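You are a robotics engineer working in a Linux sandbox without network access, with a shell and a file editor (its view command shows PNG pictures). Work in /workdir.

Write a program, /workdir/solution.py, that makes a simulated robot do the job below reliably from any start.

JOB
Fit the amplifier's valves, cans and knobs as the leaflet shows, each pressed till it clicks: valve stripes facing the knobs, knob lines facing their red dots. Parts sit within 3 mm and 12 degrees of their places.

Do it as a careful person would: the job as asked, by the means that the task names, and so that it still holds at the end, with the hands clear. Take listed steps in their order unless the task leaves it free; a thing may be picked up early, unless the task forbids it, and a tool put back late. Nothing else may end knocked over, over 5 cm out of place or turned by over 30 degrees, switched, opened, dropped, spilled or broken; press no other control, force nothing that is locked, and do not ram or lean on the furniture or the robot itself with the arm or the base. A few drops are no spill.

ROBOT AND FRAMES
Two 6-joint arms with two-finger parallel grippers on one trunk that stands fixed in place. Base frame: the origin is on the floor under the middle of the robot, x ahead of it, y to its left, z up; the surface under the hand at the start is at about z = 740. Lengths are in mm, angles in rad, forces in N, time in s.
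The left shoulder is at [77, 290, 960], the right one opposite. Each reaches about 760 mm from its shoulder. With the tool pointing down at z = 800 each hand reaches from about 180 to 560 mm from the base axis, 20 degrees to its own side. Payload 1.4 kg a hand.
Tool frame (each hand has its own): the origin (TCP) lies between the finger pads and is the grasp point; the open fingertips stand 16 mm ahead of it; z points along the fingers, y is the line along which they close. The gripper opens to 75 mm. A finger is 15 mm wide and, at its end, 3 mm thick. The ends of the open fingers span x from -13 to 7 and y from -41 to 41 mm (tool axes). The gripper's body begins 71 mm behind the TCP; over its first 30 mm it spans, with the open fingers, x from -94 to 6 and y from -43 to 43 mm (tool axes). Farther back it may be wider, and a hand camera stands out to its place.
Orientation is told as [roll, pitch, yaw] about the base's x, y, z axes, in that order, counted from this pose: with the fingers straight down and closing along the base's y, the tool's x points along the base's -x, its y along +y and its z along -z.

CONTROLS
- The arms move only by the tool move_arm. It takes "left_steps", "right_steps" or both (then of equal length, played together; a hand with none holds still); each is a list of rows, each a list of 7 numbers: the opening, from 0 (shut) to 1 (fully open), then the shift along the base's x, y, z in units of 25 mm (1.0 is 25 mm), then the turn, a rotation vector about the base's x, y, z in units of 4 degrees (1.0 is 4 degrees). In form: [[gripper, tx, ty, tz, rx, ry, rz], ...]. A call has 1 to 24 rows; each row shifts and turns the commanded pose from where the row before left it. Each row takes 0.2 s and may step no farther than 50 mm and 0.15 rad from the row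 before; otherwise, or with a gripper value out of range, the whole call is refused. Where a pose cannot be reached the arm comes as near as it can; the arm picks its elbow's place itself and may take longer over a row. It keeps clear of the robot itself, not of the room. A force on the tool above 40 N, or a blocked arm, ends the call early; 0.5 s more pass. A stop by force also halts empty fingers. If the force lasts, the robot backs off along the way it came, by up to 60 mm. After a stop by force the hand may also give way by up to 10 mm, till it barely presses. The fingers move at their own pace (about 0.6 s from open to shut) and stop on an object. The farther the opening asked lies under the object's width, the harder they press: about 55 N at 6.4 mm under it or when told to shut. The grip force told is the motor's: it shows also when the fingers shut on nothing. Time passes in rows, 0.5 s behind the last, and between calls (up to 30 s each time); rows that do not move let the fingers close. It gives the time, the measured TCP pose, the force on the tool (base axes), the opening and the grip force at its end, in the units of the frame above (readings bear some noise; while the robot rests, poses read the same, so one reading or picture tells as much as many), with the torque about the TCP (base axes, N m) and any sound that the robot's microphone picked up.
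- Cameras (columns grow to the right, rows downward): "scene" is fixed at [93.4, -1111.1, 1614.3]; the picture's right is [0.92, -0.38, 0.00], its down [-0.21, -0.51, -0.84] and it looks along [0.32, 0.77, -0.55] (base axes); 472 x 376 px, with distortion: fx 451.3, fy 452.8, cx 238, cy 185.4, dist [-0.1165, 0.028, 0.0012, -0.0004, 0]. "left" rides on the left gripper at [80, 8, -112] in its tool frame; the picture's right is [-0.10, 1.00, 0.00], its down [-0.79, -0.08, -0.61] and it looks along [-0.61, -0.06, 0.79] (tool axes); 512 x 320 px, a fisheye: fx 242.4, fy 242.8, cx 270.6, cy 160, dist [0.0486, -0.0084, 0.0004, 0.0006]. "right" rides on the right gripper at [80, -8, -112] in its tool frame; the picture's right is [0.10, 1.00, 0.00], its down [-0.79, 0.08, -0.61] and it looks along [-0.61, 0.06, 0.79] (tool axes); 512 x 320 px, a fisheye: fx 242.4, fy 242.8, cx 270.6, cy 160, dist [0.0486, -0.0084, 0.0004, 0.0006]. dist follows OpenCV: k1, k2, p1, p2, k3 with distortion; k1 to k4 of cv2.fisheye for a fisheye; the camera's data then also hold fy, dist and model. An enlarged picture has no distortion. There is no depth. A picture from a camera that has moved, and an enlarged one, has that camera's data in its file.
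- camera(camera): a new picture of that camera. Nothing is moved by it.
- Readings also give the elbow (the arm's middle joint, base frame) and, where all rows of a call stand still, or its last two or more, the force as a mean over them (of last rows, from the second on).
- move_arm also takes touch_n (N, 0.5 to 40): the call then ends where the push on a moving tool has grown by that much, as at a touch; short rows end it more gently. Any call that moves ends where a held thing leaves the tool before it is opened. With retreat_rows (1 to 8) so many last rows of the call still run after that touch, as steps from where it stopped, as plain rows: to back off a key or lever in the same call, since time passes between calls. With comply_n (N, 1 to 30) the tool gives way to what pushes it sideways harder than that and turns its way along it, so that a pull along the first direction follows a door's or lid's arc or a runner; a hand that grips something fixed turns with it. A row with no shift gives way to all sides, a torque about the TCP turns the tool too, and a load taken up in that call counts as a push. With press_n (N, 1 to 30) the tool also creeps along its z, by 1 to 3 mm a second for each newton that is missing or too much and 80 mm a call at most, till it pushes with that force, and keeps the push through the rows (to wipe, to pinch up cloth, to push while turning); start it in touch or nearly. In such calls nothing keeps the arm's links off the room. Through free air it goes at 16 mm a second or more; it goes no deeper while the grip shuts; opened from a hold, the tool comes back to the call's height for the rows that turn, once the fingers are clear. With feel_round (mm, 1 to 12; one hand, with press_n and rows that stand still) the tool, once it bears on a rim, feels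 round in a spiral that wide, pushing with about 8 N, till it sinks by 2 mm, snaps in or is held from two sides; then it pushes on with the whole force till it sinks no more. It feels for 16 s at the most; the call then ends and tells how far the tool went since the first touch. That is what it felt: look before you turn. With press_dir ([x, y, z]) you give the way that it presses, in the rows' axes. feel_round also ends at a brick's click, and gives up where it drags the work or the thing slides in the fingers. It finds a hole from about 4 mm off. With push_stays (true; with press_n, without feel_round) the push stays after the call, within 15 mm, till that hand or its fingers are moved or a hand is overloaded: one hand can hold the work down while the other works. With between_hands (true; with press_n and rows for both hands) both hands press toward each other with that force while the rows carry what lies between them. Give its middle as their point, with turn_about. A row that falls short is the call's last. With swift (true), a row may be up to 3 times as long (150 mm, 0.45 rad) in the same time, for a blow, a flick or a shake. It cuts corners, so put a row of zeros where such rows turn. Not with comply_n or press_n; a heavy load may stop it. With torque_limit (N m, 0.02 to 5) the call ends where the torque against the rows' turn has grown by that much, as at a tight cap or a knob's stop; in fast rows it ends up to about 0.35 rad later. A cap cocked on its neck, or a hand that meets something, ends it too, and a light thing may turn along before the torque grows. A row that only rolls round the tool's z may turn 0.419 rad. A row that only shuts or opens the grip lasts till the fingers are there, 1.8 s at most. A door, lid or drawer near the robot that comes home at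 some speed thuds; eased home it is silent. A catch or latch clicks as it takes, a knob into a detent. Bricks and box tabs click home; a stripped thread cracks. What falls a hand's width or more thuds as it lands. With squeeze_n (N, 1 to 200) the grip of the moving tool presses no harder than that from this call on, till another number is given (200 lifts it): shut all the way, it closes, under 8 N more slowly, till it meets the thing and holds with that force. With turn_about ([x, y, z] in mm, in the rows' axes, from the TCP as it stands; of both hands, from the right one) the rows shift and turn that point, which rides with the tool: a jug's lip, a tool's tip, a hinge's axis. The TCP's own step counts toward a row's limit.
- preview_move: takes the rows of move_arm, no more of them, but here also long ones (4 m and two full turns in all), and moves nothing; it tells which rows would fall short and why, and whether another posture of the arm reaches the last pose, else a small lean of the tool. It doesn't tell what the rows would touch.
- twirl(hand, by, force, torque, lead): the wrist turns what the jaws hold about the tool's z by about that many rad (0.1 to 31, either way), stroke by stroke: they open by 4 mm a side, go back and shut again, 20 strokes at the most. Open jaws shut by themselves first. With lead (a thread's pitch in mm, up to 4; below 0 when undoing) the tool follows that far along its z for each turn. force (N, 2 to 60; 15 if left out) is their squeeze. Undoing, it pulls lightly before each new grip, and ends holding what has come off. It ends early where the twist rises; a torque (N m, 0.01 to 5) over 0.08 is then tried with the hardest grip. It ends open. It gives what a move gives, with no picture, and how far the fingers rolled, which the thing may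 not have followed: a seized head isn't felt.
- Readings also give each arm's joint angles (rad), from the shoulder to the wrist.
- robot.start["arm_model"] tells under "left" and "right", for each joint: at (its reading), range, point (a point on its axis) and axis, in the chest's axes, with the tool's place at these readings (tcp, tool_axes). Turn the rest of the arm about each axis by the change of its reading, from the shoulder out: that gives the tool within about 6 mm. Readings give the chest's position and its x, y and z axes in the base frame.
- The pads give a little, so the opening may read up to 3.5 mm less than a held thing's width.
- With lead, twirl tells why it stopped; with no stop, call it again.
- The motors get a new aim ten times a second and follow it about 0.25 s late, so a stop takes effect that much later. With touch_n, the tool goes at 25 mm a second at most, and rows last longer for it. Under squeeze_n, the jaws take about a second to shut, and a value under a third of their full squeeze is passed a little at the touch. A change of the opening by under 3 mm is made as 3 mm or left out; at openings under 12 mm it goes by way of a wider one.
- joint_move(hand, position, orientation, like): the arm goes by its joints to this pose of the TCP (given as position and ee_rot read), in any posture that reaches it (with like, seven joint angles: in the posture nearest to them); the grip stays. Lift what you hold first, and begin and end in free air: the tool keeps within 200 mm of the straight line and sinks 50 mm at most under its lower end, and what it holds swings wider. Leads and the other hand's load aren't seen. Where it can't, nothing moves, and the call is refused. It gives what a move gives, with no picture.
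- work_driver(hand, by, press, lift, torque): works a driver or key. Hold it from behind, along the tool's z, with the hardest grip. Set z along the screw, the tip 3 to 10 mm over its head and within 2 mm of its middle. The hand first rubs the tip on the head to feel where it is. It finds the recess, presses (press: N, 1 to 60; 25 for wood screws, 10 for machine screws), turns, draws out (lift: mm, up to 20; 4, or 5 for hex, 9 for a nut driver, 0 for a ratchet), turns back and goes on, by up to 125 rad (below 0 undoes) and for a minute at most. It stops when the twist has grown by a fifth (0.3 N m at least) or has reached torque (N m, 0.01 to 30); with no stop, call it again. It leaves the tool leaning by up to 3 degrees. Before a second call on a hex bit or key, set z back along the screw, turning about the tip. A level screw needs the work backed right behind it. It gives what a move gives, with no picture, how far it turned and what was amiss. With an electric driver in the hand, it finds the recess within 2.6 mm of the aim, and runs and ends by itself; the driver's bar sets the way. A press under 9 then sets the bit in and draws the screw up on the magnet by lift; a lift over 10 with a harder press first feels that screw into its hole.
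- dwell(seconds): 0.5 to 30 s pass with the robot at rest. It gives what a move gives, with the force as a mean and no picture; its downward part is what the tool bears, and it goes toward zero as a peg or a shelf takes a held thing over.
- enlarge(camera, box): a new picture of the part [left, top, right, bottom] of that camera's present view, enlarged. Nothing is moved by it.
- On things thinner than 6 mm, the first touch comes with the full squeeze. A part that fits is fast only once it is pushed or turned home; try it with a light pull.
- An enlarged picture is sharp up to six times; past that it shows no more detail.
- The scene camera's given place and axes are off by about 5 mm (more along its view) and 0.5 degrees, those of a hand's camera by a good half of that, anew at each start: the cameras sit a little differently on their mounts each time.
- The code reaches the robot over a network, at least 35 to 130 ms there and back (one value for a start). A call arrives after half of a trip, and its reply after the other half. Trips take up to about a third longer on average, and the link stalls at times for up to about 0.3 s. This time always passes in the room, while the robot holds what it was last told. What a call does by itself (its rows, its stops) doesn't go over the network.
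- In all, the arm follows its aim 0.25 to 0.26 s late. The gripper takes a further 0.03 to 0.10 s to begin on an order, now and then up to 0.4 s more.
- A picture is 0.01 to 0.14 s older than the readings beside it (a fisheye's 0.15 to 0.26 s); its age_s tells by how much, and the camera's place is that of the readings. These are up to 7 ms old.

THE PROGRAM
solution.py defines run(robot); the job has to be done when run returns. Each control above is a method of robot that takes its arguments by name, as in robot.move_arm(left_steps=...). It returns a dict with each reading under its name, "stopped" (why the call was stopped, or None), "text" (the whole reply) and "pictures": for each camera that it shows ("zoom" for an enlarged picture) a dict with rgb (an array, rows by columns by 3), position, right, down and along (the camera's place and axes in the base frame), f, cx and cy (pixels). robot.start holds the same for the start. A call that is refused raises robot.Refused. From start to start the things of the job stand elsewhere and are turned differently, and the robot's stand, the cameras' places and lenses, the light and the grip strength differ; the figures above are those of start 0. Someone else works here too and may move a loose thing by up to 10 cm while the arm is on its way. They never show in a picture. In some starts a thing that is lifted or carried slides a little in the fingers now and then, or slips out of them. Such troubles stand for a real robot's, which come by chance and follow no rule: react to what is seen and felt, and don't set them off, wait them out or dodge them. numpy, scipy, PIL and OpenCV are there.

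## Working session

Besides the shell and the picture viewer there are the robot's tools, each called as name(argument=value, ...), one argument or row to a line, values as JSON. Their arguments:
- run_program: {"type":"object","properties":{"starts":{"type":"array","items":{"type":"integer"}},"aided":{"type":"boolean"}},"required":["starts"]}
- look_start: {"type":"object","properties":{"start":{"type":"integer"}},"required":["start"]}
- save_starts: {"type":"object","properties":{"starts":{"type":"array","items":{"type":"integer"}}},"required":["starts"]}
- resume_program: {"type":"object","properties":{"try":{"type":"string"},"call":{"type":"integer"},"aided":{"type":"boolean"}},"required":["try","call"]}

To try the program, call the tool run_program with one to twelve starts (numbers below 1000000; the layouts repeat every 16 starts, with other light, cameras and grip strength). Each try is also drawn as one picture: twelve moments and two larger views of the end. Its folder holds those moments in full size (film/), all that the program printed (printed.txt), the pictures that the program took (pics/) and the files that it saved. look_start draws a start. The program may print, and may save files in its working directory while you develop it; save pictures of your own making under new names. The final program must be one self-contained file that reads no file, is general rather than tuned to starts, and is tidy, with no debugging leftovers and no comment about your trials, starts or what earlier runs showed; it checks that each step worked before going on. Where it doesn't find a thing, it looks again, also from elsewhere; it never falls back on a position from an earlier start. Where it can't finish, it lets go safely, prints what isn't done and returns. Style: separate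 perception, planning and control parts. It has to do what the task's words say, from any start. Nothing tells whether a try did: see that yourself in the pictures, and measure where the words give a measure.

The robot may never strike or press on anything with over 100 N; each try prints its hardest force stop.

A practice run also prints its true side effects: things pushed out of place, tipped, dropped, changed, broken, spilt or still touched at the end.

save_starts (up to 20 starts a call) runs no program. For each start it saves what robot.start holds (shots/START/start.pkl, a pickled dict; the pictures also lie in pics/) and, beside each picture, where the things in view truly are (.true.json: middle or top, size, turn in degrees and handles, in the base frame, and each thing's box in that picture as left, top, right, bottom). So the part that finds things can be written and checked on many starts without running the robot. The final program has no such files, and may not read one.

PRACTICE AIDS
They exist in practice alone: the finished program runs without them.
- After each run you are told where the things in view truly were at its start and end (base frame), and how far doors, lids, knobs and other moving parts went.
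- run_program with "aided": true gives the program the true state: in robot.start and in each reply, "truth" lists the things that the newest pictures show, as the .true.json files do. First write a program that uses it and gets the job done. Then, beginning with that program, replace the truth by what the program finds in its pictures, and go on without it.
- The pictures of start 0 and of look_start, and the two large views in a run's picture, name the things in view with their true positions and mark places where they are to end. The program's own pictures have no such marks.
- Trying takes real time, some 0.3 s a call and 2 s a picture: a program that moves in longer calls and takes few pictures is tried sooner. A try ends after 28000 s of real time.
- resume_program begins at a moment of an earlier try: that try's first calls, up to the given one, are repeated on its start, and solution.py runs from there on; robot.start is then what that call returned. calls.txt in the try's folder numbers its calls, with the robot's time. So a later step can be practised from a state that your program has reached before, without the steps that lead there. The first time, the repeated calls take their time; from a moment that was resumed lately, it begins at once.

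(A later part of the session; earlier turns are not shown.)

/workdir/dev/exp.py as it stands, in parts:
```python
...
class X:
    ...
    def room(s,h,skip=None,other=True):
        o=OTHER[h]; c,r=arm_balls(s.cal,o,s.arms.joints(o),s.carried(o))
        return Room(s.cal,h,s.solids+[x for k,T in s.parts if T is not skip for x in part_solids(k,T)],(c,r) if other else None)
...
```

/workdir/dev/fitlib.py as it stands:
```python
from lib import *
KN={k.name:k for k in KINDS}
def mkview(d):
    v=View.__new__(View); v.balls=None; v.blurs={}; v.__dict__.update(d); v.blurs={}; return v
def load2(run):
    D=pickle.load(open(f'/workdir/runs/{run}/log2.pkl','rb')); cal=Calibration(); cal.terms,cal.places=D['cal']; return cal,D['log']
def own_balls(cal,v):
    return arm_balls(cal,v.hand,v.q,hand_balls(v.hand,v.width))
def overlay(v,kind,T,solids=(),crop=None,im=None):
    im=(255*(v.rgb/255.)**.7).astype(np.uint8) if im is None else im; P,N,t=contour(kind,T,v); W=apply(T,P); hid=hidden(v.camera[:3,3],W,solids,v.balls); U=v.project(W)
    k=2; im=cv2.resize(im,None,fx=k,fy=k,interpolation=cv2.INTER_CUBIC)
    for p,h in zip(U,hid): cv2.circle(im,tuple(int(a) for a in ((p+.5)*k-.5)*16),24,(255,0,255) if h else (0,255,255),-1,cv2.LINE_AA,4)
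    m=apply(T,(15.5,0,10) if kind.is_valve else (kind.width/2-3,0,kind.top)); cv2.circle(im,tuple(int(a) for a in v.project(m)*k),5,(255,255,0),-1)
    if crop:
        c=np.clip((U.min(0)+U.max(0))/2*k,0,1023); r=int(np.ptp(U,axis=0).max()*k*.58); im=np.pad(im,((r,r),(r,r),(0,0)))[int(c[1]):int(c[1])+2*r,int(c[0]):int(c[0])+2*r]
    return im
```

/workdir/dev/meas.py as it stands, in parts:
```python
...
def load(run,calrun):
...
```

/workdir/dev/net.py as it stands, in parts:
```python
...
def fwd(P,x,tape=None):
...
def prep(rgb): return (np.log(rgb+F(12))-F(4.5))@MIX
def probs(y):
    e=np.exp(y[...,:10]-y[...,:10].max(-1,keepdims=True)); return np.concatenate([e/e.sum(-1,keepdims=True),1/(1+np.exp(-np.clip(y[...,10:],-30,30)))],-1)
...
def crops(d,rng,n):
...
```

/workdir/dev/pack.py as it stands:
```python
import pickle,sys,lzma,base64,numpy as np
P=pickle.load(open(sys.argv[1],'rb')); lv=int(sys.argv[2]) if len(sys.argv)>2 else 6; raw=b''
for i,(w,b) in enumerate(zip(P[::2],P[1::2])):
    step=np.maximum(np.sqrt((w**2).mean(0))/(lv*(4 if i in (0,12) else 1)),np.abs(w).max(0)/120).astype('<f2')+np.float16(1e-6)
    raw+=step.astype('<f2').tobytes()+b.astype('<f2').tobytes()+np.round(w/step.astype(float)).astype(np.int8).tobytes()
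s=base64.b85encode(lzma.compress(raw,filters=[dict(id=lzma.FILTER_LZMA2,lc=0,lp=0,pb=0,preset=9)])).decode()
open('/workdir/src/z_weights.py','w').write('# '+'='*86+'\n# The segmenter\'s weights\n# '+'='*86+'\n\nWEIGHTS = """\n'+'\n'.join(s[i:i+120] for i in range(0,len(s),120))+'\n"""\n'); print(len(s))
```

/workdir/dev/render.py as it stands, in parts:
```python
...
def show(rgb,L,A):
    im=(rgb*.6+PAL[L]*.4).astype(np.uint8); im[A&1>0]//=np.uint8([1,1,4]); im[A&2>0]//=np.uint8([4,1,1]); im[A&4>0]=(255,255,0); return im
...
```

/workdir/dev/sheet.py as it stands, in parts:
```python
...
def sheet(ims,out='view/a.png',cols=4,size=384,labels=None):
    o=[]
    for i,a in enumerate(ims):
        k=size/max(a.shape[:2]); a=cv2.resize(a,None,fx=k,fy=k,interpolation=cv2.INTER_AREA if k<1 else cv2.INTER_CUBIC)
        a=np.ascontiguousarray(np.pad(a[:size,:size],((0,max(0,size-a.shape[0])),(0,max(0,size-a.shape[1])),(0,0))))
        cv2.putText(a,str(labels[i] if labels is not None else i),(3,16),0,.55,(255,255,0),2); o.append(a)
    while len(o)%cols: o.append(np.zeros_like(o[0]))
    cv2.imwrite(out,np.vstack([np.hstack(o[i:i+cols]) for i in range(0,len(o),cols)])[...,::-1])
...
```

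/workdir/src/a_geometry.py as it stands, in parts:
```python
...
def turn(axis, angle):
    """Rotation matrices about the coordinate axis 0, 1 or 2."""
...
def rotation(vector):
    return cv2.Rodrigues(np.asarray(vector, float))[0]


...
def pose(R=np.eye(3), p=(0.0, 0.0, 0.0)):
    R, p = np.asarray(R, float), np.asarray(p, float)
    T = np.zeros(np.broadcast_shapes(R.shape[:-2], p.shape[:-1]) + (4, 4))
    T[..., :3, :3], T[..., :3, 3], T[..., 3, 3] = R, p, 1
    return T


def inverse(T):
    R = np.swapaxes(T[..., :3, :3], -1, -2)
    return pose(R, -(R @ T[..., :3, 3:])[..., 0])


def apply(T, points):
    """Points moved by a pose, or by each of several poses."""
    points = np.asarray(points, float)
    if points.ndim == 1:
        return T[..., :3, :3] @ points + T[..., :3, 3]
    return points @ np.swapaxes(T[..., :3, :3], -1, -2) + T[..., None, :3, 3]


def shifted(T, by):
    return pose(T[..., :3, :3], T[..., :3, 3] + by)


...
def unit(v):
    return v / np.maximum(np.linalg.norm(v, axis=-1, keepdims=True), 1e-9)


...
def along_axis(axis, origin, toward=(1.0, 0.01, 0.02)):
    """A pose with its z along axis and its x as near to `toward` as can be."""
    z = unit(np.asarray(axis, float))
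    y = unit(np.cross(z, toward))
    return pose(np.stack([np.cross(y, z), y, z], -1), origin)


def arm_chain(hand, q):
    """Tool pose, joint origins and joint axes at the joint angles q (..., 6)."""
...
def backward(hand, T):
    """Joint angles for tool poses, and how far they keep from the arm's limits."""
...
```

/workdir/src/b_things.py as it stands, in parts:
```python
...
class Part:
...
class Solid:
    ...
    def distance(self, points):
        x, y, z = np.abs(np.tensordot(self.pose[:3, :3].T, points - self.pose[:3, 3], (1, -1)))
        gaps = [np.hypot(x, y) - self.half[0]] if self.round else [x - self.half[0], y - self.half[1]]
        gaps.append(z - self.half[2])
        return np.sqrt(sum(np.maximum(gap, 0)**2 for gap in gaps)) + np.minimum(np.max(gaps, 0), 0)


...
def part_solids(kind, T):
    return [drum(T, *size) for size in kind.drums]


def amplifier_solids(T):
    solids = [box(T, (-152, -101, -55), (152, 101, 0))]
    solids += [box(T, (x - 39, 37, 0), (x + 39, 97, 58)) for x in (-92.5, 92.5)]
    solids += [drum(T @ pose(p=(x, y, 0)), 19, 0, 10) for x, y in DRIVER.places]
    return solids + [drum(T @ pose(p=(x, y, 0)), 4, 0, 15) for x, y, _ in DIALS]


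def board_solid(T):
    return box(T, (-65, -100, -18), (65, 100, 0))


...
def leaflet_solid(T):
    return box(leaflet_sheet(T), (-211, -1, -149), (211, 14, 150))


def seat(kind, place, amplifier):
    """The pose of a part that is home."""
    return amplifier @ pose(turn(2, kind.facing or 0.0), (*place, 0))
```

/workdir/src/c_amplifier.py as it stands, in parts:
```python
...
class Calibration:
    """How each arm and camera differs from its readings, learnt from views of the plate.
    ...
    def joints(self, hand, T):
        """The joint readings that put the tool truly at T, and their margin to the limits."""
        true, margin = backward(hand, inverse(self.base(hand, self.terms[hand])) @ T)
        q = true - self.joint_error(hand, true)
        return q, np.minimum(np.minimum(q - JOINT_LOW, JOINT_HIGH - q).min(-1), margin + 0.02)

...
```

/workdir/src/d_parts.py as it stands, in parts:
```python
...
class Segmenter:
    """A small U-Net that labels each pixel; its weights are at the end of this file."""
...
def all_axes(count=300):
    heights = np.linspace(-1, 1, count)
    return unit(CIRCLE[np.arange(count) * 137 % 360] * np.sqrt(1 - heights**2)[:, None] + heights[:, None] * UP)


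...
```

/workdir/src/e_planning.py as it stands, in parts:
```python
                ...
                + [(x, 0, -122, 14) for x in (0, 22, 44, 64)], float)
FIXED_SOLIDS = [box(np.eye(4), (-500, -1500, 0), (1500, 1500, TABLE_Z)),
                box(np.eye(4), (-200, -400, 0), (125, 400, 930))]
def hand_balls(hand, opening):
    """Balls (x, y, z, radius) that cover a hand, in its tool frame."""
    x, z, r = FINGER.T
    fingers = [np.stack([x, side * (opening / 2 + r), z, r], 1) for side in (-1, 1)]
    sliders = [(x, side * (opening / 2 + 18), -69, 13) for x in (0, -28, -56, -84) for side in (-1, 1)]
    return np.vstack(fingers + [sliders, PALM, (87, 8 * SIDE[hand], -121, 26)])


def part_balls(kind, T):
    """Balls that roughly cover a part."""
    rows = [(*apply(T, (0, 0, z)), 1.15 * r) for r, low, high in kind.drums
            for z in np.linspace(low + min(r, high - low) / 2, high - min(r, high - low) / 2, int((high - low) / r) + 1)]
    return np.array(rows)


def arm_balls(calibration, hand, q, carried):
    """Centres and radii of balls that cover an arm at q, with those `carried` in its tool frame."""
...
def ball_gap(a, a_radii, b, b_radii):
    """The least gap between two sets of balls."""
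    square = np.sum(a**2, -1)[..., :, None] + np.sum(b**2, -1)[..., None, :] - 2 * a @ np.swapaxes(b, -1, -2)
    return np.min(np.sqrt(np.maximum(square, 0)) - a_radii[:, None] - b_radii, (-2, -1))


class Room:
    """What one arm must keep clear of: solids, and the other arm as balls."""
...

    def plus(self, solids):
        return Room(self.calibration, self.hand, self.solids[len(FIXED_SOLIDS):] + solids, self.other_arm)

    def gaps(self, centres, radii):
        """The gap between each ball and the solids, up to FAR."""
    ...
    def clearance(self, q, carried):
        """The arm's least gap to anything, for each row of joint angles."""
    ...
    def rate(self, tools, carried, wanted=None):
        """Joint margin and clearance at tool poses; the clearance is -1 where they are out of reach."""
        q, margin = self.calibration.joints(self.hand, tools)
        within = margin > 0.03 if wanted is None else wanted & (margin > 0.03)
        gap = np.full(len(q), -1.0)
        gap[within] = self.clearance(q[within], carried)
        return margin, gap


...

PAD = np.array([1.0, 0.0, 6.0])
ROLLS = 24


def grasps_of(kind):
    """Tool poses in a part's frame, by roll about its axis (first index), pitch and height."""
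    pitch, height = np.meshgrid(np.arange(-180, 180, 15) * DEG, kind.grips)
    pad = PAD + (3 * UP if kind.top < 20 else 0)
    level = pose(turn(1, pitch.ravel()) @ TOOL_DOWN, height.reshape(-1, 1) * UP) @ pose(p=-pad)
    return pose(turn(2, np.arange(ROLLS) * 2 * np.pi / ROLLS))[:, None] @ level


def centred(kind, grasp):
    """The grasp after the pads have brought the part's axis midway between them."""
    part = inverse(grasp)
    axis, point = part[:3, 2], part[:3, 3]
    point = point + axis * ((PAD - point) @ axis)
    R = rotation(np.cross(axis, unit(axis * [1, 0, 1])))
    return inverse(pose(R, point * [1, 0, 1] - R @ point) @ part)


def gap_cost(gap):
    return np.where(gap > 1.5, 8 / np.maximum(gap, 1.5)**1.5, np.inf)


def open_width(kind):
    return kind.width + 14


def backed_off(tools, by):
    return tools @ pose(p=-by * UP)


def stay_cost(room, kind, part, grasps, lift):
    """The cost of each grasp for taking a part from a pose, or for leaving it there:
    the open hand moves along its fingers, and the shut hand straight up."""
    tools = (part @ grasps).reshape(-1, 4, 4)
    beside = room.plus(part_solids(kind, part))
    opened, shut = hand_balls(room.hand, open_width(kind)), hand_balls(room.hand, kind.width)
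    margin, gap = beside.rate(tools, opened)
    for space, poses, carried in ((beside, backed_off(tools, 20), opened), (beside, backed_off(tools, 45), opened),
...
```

```bash
cd /workdir; python - <<'E'
e=open('/workdir/src/e_planning.py').read()
i=e.index('PAD = np.array')
e=e[:i]+'''PAD = np.array([1.0, 0.0, 6.0])
ROLLS = 24
PITCHES = np.arange(-180, 180, 15) * DEG
HANDOVER_COST = 2.5
MEETING_ZONE = np.array([[270, -220, 820], [520, 220, 1060]])


def grasp_poses(roll, pitch, height, depth):
    """Tool poses in a part's frame, with the fingertips `depth` past a point of its axis."""
    roll, pitch, height, depth = np.broadcast_arrays(roll, pitch, height, depth)
    pad = PAD * [1, 1, 0] + (16 - depth[..., None]) * UP
    return pose(turn(2, roll) @ turn(1, pitch) @ TOOL_DOWN, height[..., None] * UP) @ pose(p=-pad)


def grip_depth(kind):
    return 10 if kind.top > 20 else 7


@functools.cache
def grasps_of(kind):
    """The usual grasps, by roll (first index) and by height and pitch (second index)."""
    pitch, height = np.meshgrid(PITCHES, kind.grips)
    return grasp_poses(np.arange(ROLLS)[:, None] * 2 * np.pi / ROLLS, pitch.ravel(), height.ravel(), grip_depth(kind))


def centred(grasp):
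    """The grasp after the pads have brought the part's axis midway between them."""
    part = inverse(grasp)
    axis, point = part[:3, 2], part[:3, 3]
    point = point + axis * ((PAD - point) @ axis)
    R = rotation(np.cross(axis, unit(axis * [1, 0, 1])))
    return inverse(pose(R, point * [1, 0, 1] - R @ point) @ part)


def gap_cost(gap):
    return np.where(gap > -1.5, 8 / np.maximum(gap, 2)**1.5 + 2 * np.maximum(2 - gap, 0), np.inf)


def margin_cost(margin):
    return np.where(margin > 0.03, 0.04 / np.maximum(margin, 0.03), np.inf)


def open_width(kind):
    return kind.width + 14


def backed_off(tools, by):
    return tools @ pose(p=-by * UP)


def stay_cost(room, kind, part, tools, opening, lift):
    """The cost of each tool pose for taking a part from its pose, or for leaving it there:
    the open hand moves along its fingers, and the shut hand straight up."""
    opened, shut = hand_balls(room.hand, opening), hand_balls(room.hand, kind.width)
    margin, gap = room.rate(tools, opened)
    for poses, carried in ((backed_off(tools, 20), opened), (backed_off(tools, 45), opened),
                           (shifted(tools, lift / 2 * UP), shut), (shifted(tools, lift * UP), shut)):
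        more = room.rate(poses, carried, np.isfinite(gap_cost(gap)))
        margin, gap = np.minimum(margin, more[0]), np.minimum(gap, more[1])
    cost = gap_cost(gap) + margin_cost(margin)
    some = np.isfinite(cost)
    cost[some] += 0.5 * gap_cost(own_gap(kind, inverse(part) @ tools[some], opened))
    return cost


def own_gap(kind, grasps, opened):
    """The open hand's least gap to the part itself, on its way in."""
    centres = apply(np.array([backed_off(grasps, by) for by in (0, 15, 30)]), opened[:, :3])
    gaps = [solid.distance(centres) - opened[:, 3] for solid in part_solids(kind, np.eye(4))]
    return np.min(gaps, (0, 1, 3), initial=99)


def wrist_load(calibration, hand, tools):
    """The most that a wrist joint bends (rad) for each newton that the pads push down with."""
    q = calibration.joints(hand, tools)[0]
    tool, points, axes = arm_chain(hand, q)
    torque = np.sum(np.cross(apply(tool, PAD)[..., None, :] - points, UP) * axes, -1) / 1000
    return np.abs(torque / JOINT_STIFFNESS).max(-1)


def fit_costs(room, kind, home, grasps):
    """The cost of fitting a part with each grasp."""
    tools = (home @ grasps).reshape(-1, 4, 4)
    cost = stay_cost(room, kind, home, tools, open_width(kind) - 4, kind.hover + 8)
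    cost += 40 * wrist_load(room.calibration, room.hand, tools) + 1.5 * (1 + tools[:, 2, 2])
    return cost.reshape(grasps.shape[:-2])


def hands_gap(kind, hand, mine, others):
    """The gap between both open hands, for grasps of the one and of the other on the same part."""
    a, b = (np.float32(hand_balls(h, open_width(kind))) for h in (hand, OTHER[hand]))
    relative = np.float32(inverse(mine) @ others)
    return np.concatenate([ball_gap(a[:, :3], a[:, 3], apply(some, b[:, :3]), b[:, 3])
                           for some in np.array_split(relative, len(relative) // 200 + 1)])


def meeting_cost(gap):
    return np.where(gap > 3, HANDOVER_COST + 1.5 * gap_cost(gap - 2), np.inf)


@functools.cache
def grasp_costs(kind):
    """What counts against each usual height and pitch by itself."""
    return 0.5 * gap_cost(own_gap(kind, grasps_of(kind)[0], hand_balls("left", open_width(kind))))


@functools.cache
def handover_costs(kind):
    """The cost of a handover by the right hand's roll from the left's, the left's grasp and the right's."""
    grasps = grasps_of(kind)
    parts = along_axis(all_axes(80), MEETING_ZONE.mean(0)) @ pose(p=-kind.middle)
    left, right = (np.float32(backward(hand, parts[:, None, None] @ grasps)[1] > 0.15) for hand in HANDS)
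    ways = np.array([np.tensordot(left, np.roll(right, -roll, 1), ((0, 1), (0, 1))) for roll in range(ROLLS)])
    own = grasp_costs(kind)
    apart = np.einsum("ai,rbi->rab", grasps[0, :, :3, 2], grasps[:, :, :3, 2]) < 0.5
    roll, a, b = np.nonzero((ways >= 3) & apart & (own[:, None] + own < 2))
    costs = np.full(ways.shape, np.inf)
    costs[roll, a, b] = meeting_cost(hands_gap(kind, "left", grasps[0, a], grasps[roll, b])) + 6 / ways[roll, a, b]
    return costs


def grasp_values(rooms, kind, home):
    """For each hand, the cost from each usual grasp until the part is home, by way of any handovers."""
    values = {hand: fit_costs(rooms[hand], kind, home, grasps_of(kind)) for hand in HANDS}
    if kind.facing is None:
        values = {hand: np.tile(value.min(0), (ROLLS, 1)) for hand, value in values.items()}
    costs, own = handover_costs(kind), grasp_costs(kind)
    for _ in range(3):
        for roll in range(ROLLS):
            values["left"] = np.minimum(values["left"], np.min(
                costs[roll] + np.roll(values["right"] + own, -roll, 0)[:, None], 2))
            values["right"] = np.minimum(values["right"], np.min(
                costs[roll].T + np.roll(values["left"] + own, roll, 0)[:, None], 2))
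    return values


def unknown_roll(values):
    """Values for a part whose mark has not been seen."""
    return np.tile(np.minimum(values, 20).mean(0), (ROLLS, 1))


@dataclass
class Pick:
    cost: float
    hand: str = None
    tool: np.ndarray = None
    opening: float = 0.0
    grasp: np.ndarray = None    # the grasp once the fingers have lined the part up


def plan_pick(room, part, values, shunned):
    """The best way for a hand to pick a part up, away from `shunned` tool poses.
    A lying part may be met askew, as it swivels between the closing fingers."""
    kind, lying = part.kind, abs(part.pose[2, 2]) < 0.9
    up = np.arctan2(part.pose[2, 1], part.pose[2, 0]) if lying else 0.0
    options = np.meshgrid(up + np.arange(0, 360, 7.5) * DEG, np.arange(len(PITCHES)), np.arange(len(kind.grips)),
                          (0, 3, 6) if lying else (0,), np.array((0, -15, 15, -30, 30) if lying else (0,)) * DEG)
    roll, pitch, grip, shallow, askew = (option.ravel() for option in options)
    height = np.array(kind.grips)[grip]
    grasps = grasp_poses(roll, PITCHES[pitch], height, np.maximum(grip_depth(kind) - shallow, 3))
    pivot = apply(part.pose, height[:, None] * UP)
    tools = pose(turn(2, askew), pivot) @ shifted(part.pose @ grasps, -pivot)
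    value = values if part.marked or kind.facing is None else unknown_roll(values)
    cost = np.minimum(value[np.rint(roll * ROLLS / (2 * np.pi)).astype(int) % ROLLS, grip * len(PITCHES) + pitch], 20)
    cost += 0.02 * shallow**2 + 9 * askew**2 + 1.5 * np.abs(tools[:, 2, 1])
    for tool in shunned:
        cost += 3 * np.exp(-np.sum((tools - tool)[:, :3, :3]**2, (1, 2)))
    order = np.flatnonzero((tools[:, 2, 2] < -0.15) & (room.calibration.joints(room.hand, tools)[1] > 0.03))
    order, best = order[np.argsort(cost[order])], Pick(np.inf)
    for some in np.array_split(order, len(order) // 300 + 1):
        if len(some) == 0 or cost[some[0]] + 0.4 > best.cost:
            break
        for opening in kind.width + np.array((8, 14, 24) if lying else (8, 14)):
            total = cost[some] + stay_cost(room, kind, part.pose, tools[some], opening, 30)
            if total.min() < best.cost:
                k = some[np.argmin(total)]
                best = Pick(total.min(), room.hand, tools[k], opening, grasps[k])
    return best


@dataclass
class Meeting:
    cost: float
    giver: np.ndarray = None    # the giver's posture
    grasp: np.ndarray = None    # the taker's grasp


def plan_meeting(rooms, kind, giver, grasp, values, rng):
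    """Where the giver should hold a part, and how the other hand should take it."""
    taker, calibration = OTHER[giver], rooms[giver].calibration
    grasps = grasps_of(kind).reshape(-1, 4, 4)
    cost = (values + grasp_costs(kind)).ravel()
    some = np.flatnonzero(np.isfinite(cost) & (grasps[:, :3, 2] @ grasp[:3, 2] < 0.6))
    cost = cost[some] + meeting_cost(hands_gap(kind, giver, grasp, grasps[some]))
    keep = np.argsort(cost)[:250]
    grasps, cost = grasps[some[keep]], cost[keep]

    parts = pose(Rotation.random(4000, rng).as_matrix(), rng.uniform(*MEETING_ZONE, (4000, 3))) @ pose(p=-kind.middle)
    carried = np.vstack([hand_balls(giver, open_width(kind)), part_balls(kind, inverse(grasp))])
    margin, gap = rooms[giver].rate(parts @ grasp, carried)
    margin = np.minimum(margin, calibration.joints(giver, backed_off(parts @ grasp, 60))[1])
    keep = np.flatnonzero((margin > 0.1) & (gap > 15))[:400]
    parts = parts[keep]
    tools = parts[:, None] @ grasps
    cost = cost + (margin_cost(margin[keep]) + (apply(parts, kind.middle)[:, 2] - TABLE_Z) / 300)[:, None] \\
        + margin_cost(np.minimum(*(calibration.joints(taker, backed_off(tools, by))[1] for by in (0, 60))) - 0.05)
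    for k, j in zip(*np.unravel_index(np.argsort(cost, None)[:300], cost.shape)):
        if not np.isfinite(cost[k, j]):
            break
        ways = {hand: calibration.joints(hand, np.array([tool, backed_off(tool, 60)]))[0]
                for hand, tool in ((giver, parts[k] @ grasp), (taker, tools[k, j]))}
        hands = {hand: hand_balls(hand, open_width(kind)) for hand in HANDS}
        (a, a_radii), (b, b_radii) = (arm_balls(calibration, hand, ways[hand], hands[hand]) for hand in HANDS)
        links = len(hands[giver])
        apart = min(ball_gap(a[0, links:], a_radii[links:], b[0], b_radii), ball_gap(a[0], a_radii, b[0, links:], b_radii[links:]))
        if apart > 15 and all(rooms[hand].clearance(ways[hand], hands[hand]).min() > 12 for hand in HANDS):
            return Meeting(cost[k, j], ways[giver][0], grasps[j])
    return Meeting(np.inf)
'''
e=e.replace("the clearance is -1 where they are out of reach","the clearance is -FAR where they are out of reach").replace("gap = np.full(len(q), -1.0)","gap = np.full(len(q), -self.FAR)")
e=e.replace('''    def plus(self, solids):
        return Room(self.calibration, self.hand, self.solids[len(FIXED_SOLIDS):] + solids, self.other_arm)

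''','')
e=e.replace("(1500, 1500, TABLE_Z))","(1500, 1500, TABLE_Z - 1.5))")
open('/workdir/src/e_planning.py','w').write(e)
E
cat > dev/t24.py <<'E'
import os; os.environ['OMP_NUM_THREADS']=os.environ['OPENBLAS_NUM_THREADS']='1'
from fitlib import *
L=pickle.load(open('dev/layouts.pkl','rb')); cal=Calibration(); cal.terms={h:cal.EXPECTED*0 for h in HANDS}; rng=np.random.default_rng(0)
for k in KINDS: t=time.time(); c=handover_costs(k); print(k.name,round(time.time()-t,1),np.isfinite(c).sum(),(c<3.5).sum(),end='; ')
print()
for S in eval(sys.argv[1]):
    l=L[S]; parts=[(KN[n],T) for n,T in l['parts']]; base=amplifier_solids(l['amp'])+[board_solid(b) for b in l['boards']]+[leaflet_solid(l['leaf'])]; done=[]; out=[]; t=time.time()
    for kind in KINDS:
        mine=[p for p in parts if p[0] is kind]; places=list(kind.places)
        mine.sort(key=lambda p:-p[1][1,3]); places.sort(key=lambda p:-seat(kind,p,l['amp'])[1,3])
        for p,pl in zip(mine,places):
            parts=[x for x in parts if x is not p]; st=seat(kind,pl,l['amp']); sol=base+[s for k,T in parts+done for s in part_solids(k,T)]; rooms={h:Room(cal,h,sol) for h in HANDS}
            val=grasp_values(rooms,kind,st); part=Part(kind,p[1],p[1][2,2]>.9); pk=min((plan_pick(rooms[h],part,val[h],[]) for h in HANDS),key=lambda x:x.cost); done.append((kind,st))
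            s=f"{kind.name[:2]}{np.degrees(np.arccos(np.clip(p[1][2,2],-1,1))):.0f}:"
            if pk.hand is None: out.append(s+'NOPICK'); continue
            c=stay_cost(rooms[pk.hand],kind,p[1],pk.tool[None],pk.opening,30)[0]; sw=distance(p[1]@pk.grasp,pk.tool)[1]/DEG; s+=f"{pk.hand[0]}{c:.1f}"+(f"s{sw:.0f}" if sw>1 else '')+(f"e{np.degrees(np.arcsin(abs(pk.tool[2,1]))):.0f}" if abs(pk.tool[2,1])>.2 else ''); h,G=pk.hand,pk.grasp
            for n in range(4):
                f=fit_costs(rooms[h],kind,st,(pose(turn(2,np.arange(24)*15*DEG)) if kind is CAN else np.eye(4)[None])@G).min()
                m=plan_meeting(rooms,kind,h,G,val[OTHER[h]],rng) if f>3.5 else Meeting(np.inf)
                if f<=m.cost: s+=f">F{f:.1f}"; break
                s+=f">H{m.cost:.1f}z{cal.tool(h,m.giver)[2,3]-740:.0f}"; h,G=OTHER[h],m.grasp
            if '>H' in s or f>3 or c>2: out.append(s)
    print(S,f'{time.time()-t:.0f}s',*out,flush=True)
E
time python dev/t24.py "range(16)"; tail -n 3 dev/net1.log
```

```text
rectifier valve 1.4 7615 4004; power valve 2.4 18059 8305; driver valve 2.8 13459 4598; screening can 2.8 18310 8088; volume knob 2.7 12092 2748; tone knob 2.6 7973 768; 
0 5s po89:l0.9>H4.2z123>F0.7 po90:r0.7>H5.5z119>F1.8 sc90:l0.5>H4.3z138>F0.8 sc90:r0.4>H5.1z128>F1.5
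1 5s re84:l8.1e22>H5.1z126>F1.6 po89:l0.5>H5.1z115>F1.5 po90:r0.7>H4.7z106>F1.4 dr93:r0.5>H4.4z92>F1.1
2 6s re84:l1.7e22>H4.7z142>F1.0 po91:r0.8>H5.6z146>F1.8 sc90:l0.4>H4.5z169>F1.0 vo180:r0.9>H5.5z148>F1.8 to179:r0.7>H6.3z168>F2.4
3 6s re83:NOPICK dr91:l0.4>H4.5z98>F1.1 sc88:l0.4>H4.8z97>F1.5 sc90:r0.4>H4.4z125>F0.9 vo0:r1.3>H8.1z118>H5.1z156>F1.3
4 7s re84:NOPICK dr93:l0.7>H4.4z149>F0.8 dr92:r0.4>H4.3z105>F0.8 sc90:r0.5>F3.4 vo47:r0.9s15>H6.5z133>F2.8 to0:l0.9>H8.8z92>H5.4z126>F1.3 to180:r0.8>H10.3z164>H6.7z147>F1.9
5 5s po90:r0.4>H5.0z131>F1.6 dr92:r0.6>H5.1z101>F1.6 vo0:r1.1>F7.5 to180:r0.8>H7.9z165>F2.5
6 4s po91:l1.1>H4.4z113>F1.0 sc89:l0.5>H4.5z75>F1.1
7 6s re85:NOPICK po91:l0.6>H5.8z169>F1.8 po89:r0.7>H4.0z84>F0.7 sc89:NOPICK vo0:r6.5>F2.5 to180:l0.7>H6.4z284>F2.0
8 8s re84:l1.4s15e15>H7.1z96>H4.2z79>F0.8 po90:l0.5>H5.1z119>F1.7 po90:r0.4>H3.9z107>F0.6 dr93:l0.6>H4.7z179>F1.0 sc89:r1.3s15e15>H4.4z135>F0.9 to180:l0.7>H7.0z183>F2.5 to89:r0.4>H5.2z132>F1.3
9 5s po92:l0.5>H4.1z120>F0.7 dr91:l2.3e22>H4.0z86>F0.7 sc89:l0.4>H4.5z174>F0.9 sc89:r2.3s15e22>F2.6 vo180:l1.0>H5.9z196>F1.9
10 3s po90:l4.8e30>F3.4 to180:l0.7>H6.3z141>F2.4
11 5s dr93:r0.5>H4.4z91>F1.1 sc87:r0.3>H5.2z197>F1.5 to0:l1.2>H8.9z188>H5.8z87>F2.3 to0:r1.0>H9.0z111>H5.6z103>F2.0
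12 6s re85:l1.8e30>H7.3z102>H4.3z76>F0.9 po90:r3.4e30>H5.0z111>F1.6 dr91:l0.4>H4.3z78>F1.0 sc90:l0.4>H4.6z120>F1.2
13 8s re87:l0.8>H7.1z90>H4.2z134>F0.8 po90:l0.8>H4.1z105>F0.8 po90:r2.2e15>H5.0z159>F1.4 dr92:l2.1e22>H4.2z141>F0.7 sc90:l0.9>H5.7z147>F1.8 to89:r0.8>H8.4z115>H5.1z206>F1.3
14 5s po83:l0.5>H6.5z267>F2.6 dr91:l0.5>H5.3z163>F1.6 sc90:r0.5>H4.8z64>F1.5 to90:r0.6>H5.2z182>F1.3
15 9s re85:l1.2s15>H7.1z115>H4.2z122>F0.8 po90:l7.6s15e30>H7.8z125>H4.8z121>F1.4 po90:r0.5>H4.1z120>F0.7 dr93:l0.9>H4.7z136>F1.1 sc143:l0.4e13>H5.0z116>F1.6 to0:l1.0>H13.8z104>H9.9z90>H6.2z202>F2.4
4000 859 [0.371  0.0193 0.0113 0.0039]
4250 916 [0.3405 0.0213 0.0119 0.0041]
4500 973 [0.3419 0.0185 0.0094 0.004 ]
real	1m49.714s
user	1m44.456s
sys	0m4.030s
```

```bash
cd /workdir; sleep 75; tail -n 2 dev/net1.log; python dev/pack.py dev/net1.pkl; cat > dev/t26.py <<'E'
from render import *
import net
seg=Segmenter(); rng=np.random.default_rng(int(sys.argv[2])); ims=[]; fs=sorted(glob.glob(sys.argv[1])); P=pickle.load(open(sys.argv[3],'rb'))
for n in range(15):
    D=pickle.load(open(fs[n%len(fs)],'rb')); d=D[rng.integers(len(D))]; rgb=cv2.imdecode(d['jpg'],1); t=time.time(); lab=seg(rgb,max([p[2] for p in d['parts']]+[1])); t=time.time()-t
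    if n==0: print(t,np.abs(np.moveaxis(seg(rgb,1),0,-1)/255-net.probs(net.fwd(P,net.prep(rgb)))).mean((0,1))*100)
    p=np.dstack([cv2.resize(x,(512,512)) for x in lab]); ims.append(show(rgb,p[...,:10].argmax(-1).astype(np.uint8),((p[...,10:]>127)@[1,2,4]).astype(np.uint8)))
sheet(ims,cols=5,size=340)
E
python dev/t26.py 'train/*' 2 dev/net1.pkl
```

```text
4500 973 [0.3419 0.0185 0.0094 0.004 ]
4750 1032 [0.3232 0.0212 0.0111 0.0035]
59690
0.019567251205444336 [2.31 1.15 0.23 0.02 0.07 0.   0.09 1.94 0.35 0.09 0.48 0.23 0.01]
```

View /workdir/view/a.png

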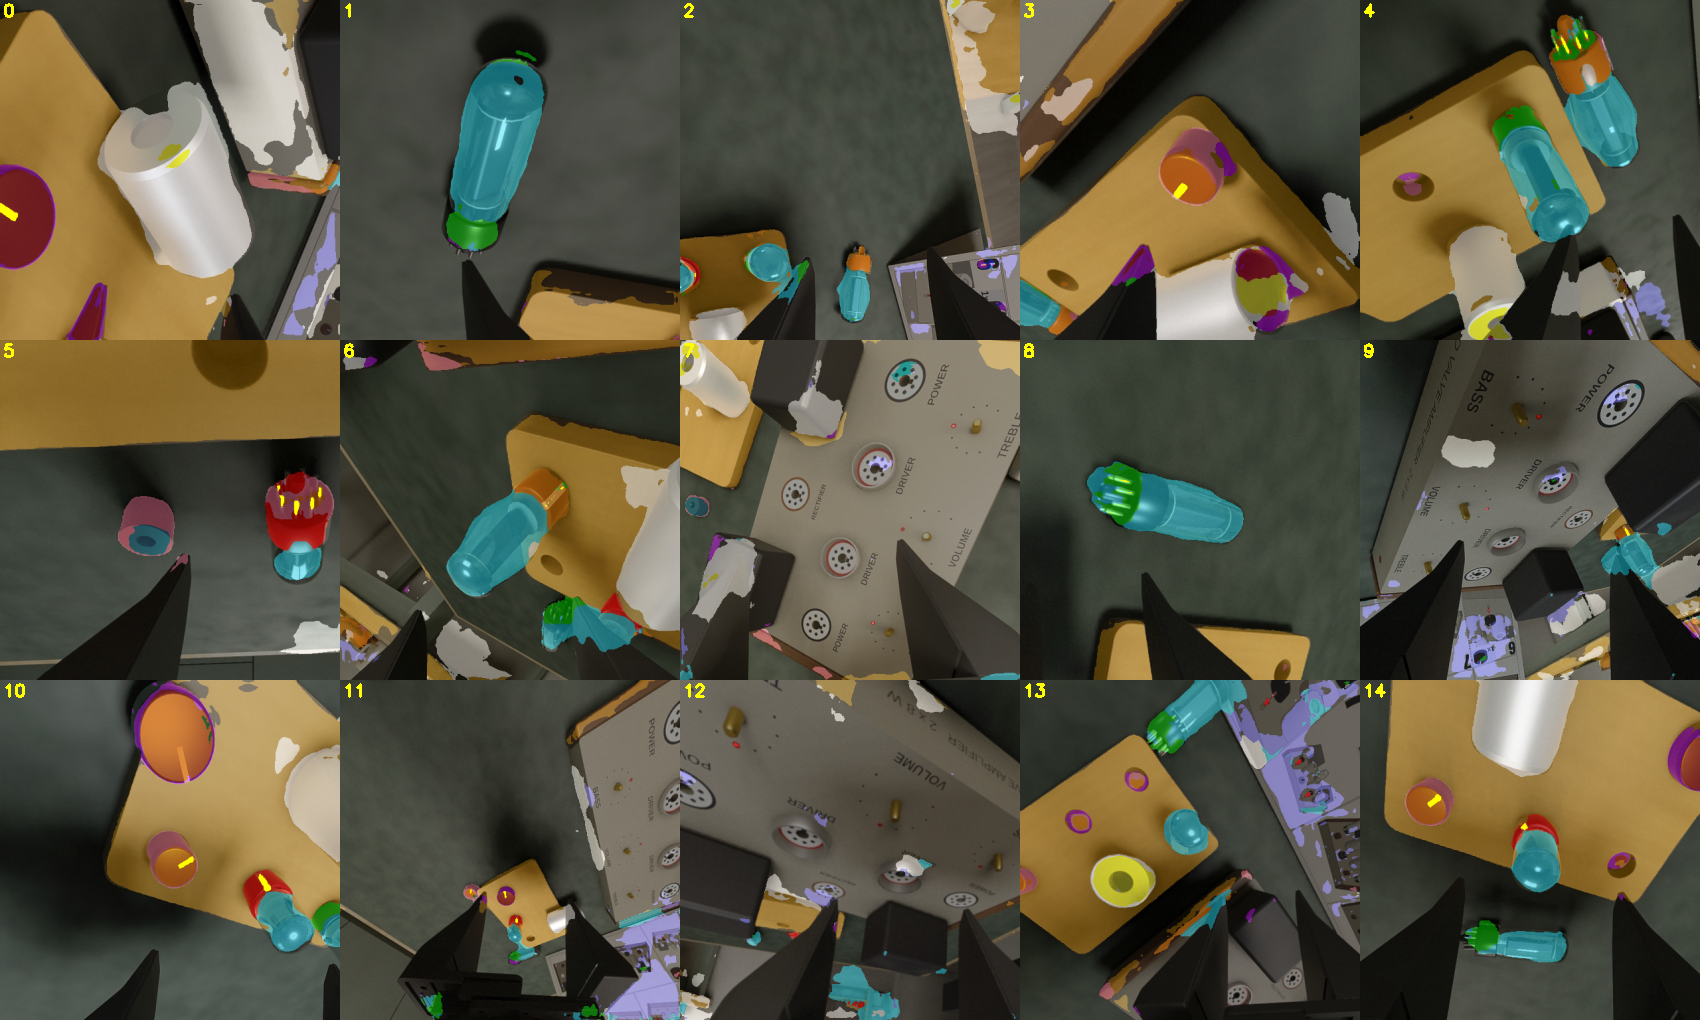

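```bash
cd /workdir; tail -n 1 dev/net1.log; cat > dev/t27.py <<'E'
from net import *
rng=np.random.default_rng(0); P=pickle.load(open(sys.argv[1],'rb')); D=pickle.load(open('train/016_start32.pkl','rb')); A={}
for d in D[::2]:
    for im,l in crops(d,rng,1):
        t={}; fwd(P,prep(im),t)
        for i in range(12): A.setdefault(i,[]).append(np.r_[(t[i][1]>0).mean((0,1)),np.sqrt((t[i][1]**2).mean())])
for i in range(12): a=np.mean(A[i],0); print(i,'dead',(a[:-1]<.005).sum(),'act',a[:-1].mean().round(2),'rms',a[-1].round(2),'sv',np.linalg.svd(P[2*i],compute_uv=False)[[0,-1]].round(2))
E
python dev/t27.py dev/net1.pkl
```

```text
4750 1032 [0.3232 0.0212 0.0111 0.0035]
0 dead 0 act 0.32 rms 0.54 sv [6.5  0.64]
1 dead 8 act 0.08 rms 0.34 sv [3.01 0.28]
2 dead 3 act 0.17 rms 0.4 sv [3.89 0.36]
3 dead 4 act 0.04 rms 0.15 sv [3.79 0.92]
4 dead 5 act 0.16 rms 0.41 sv [2.7  0.39]
5 dead 2 act 0.21 rms 0.37 sv [3.41 0.97]
6 dead 5 act 0.15 rms 0.46 sv [2.68 0.35]
7 dead 2 act 0.26 rms 0.52 sv [3.24 0.54]
8 dead 5 act 0.32 rms 0.94 sv [3.56 0.73]
9 dead 13 act 0.09 rms 0.88 sv [3.22 0.27]
10 dead 11 act 0.27 rms 2.63 sv [2.71 0.37]
11 dead 0 act 0.45 rms 5.53 sv [4.61 0.81]
```

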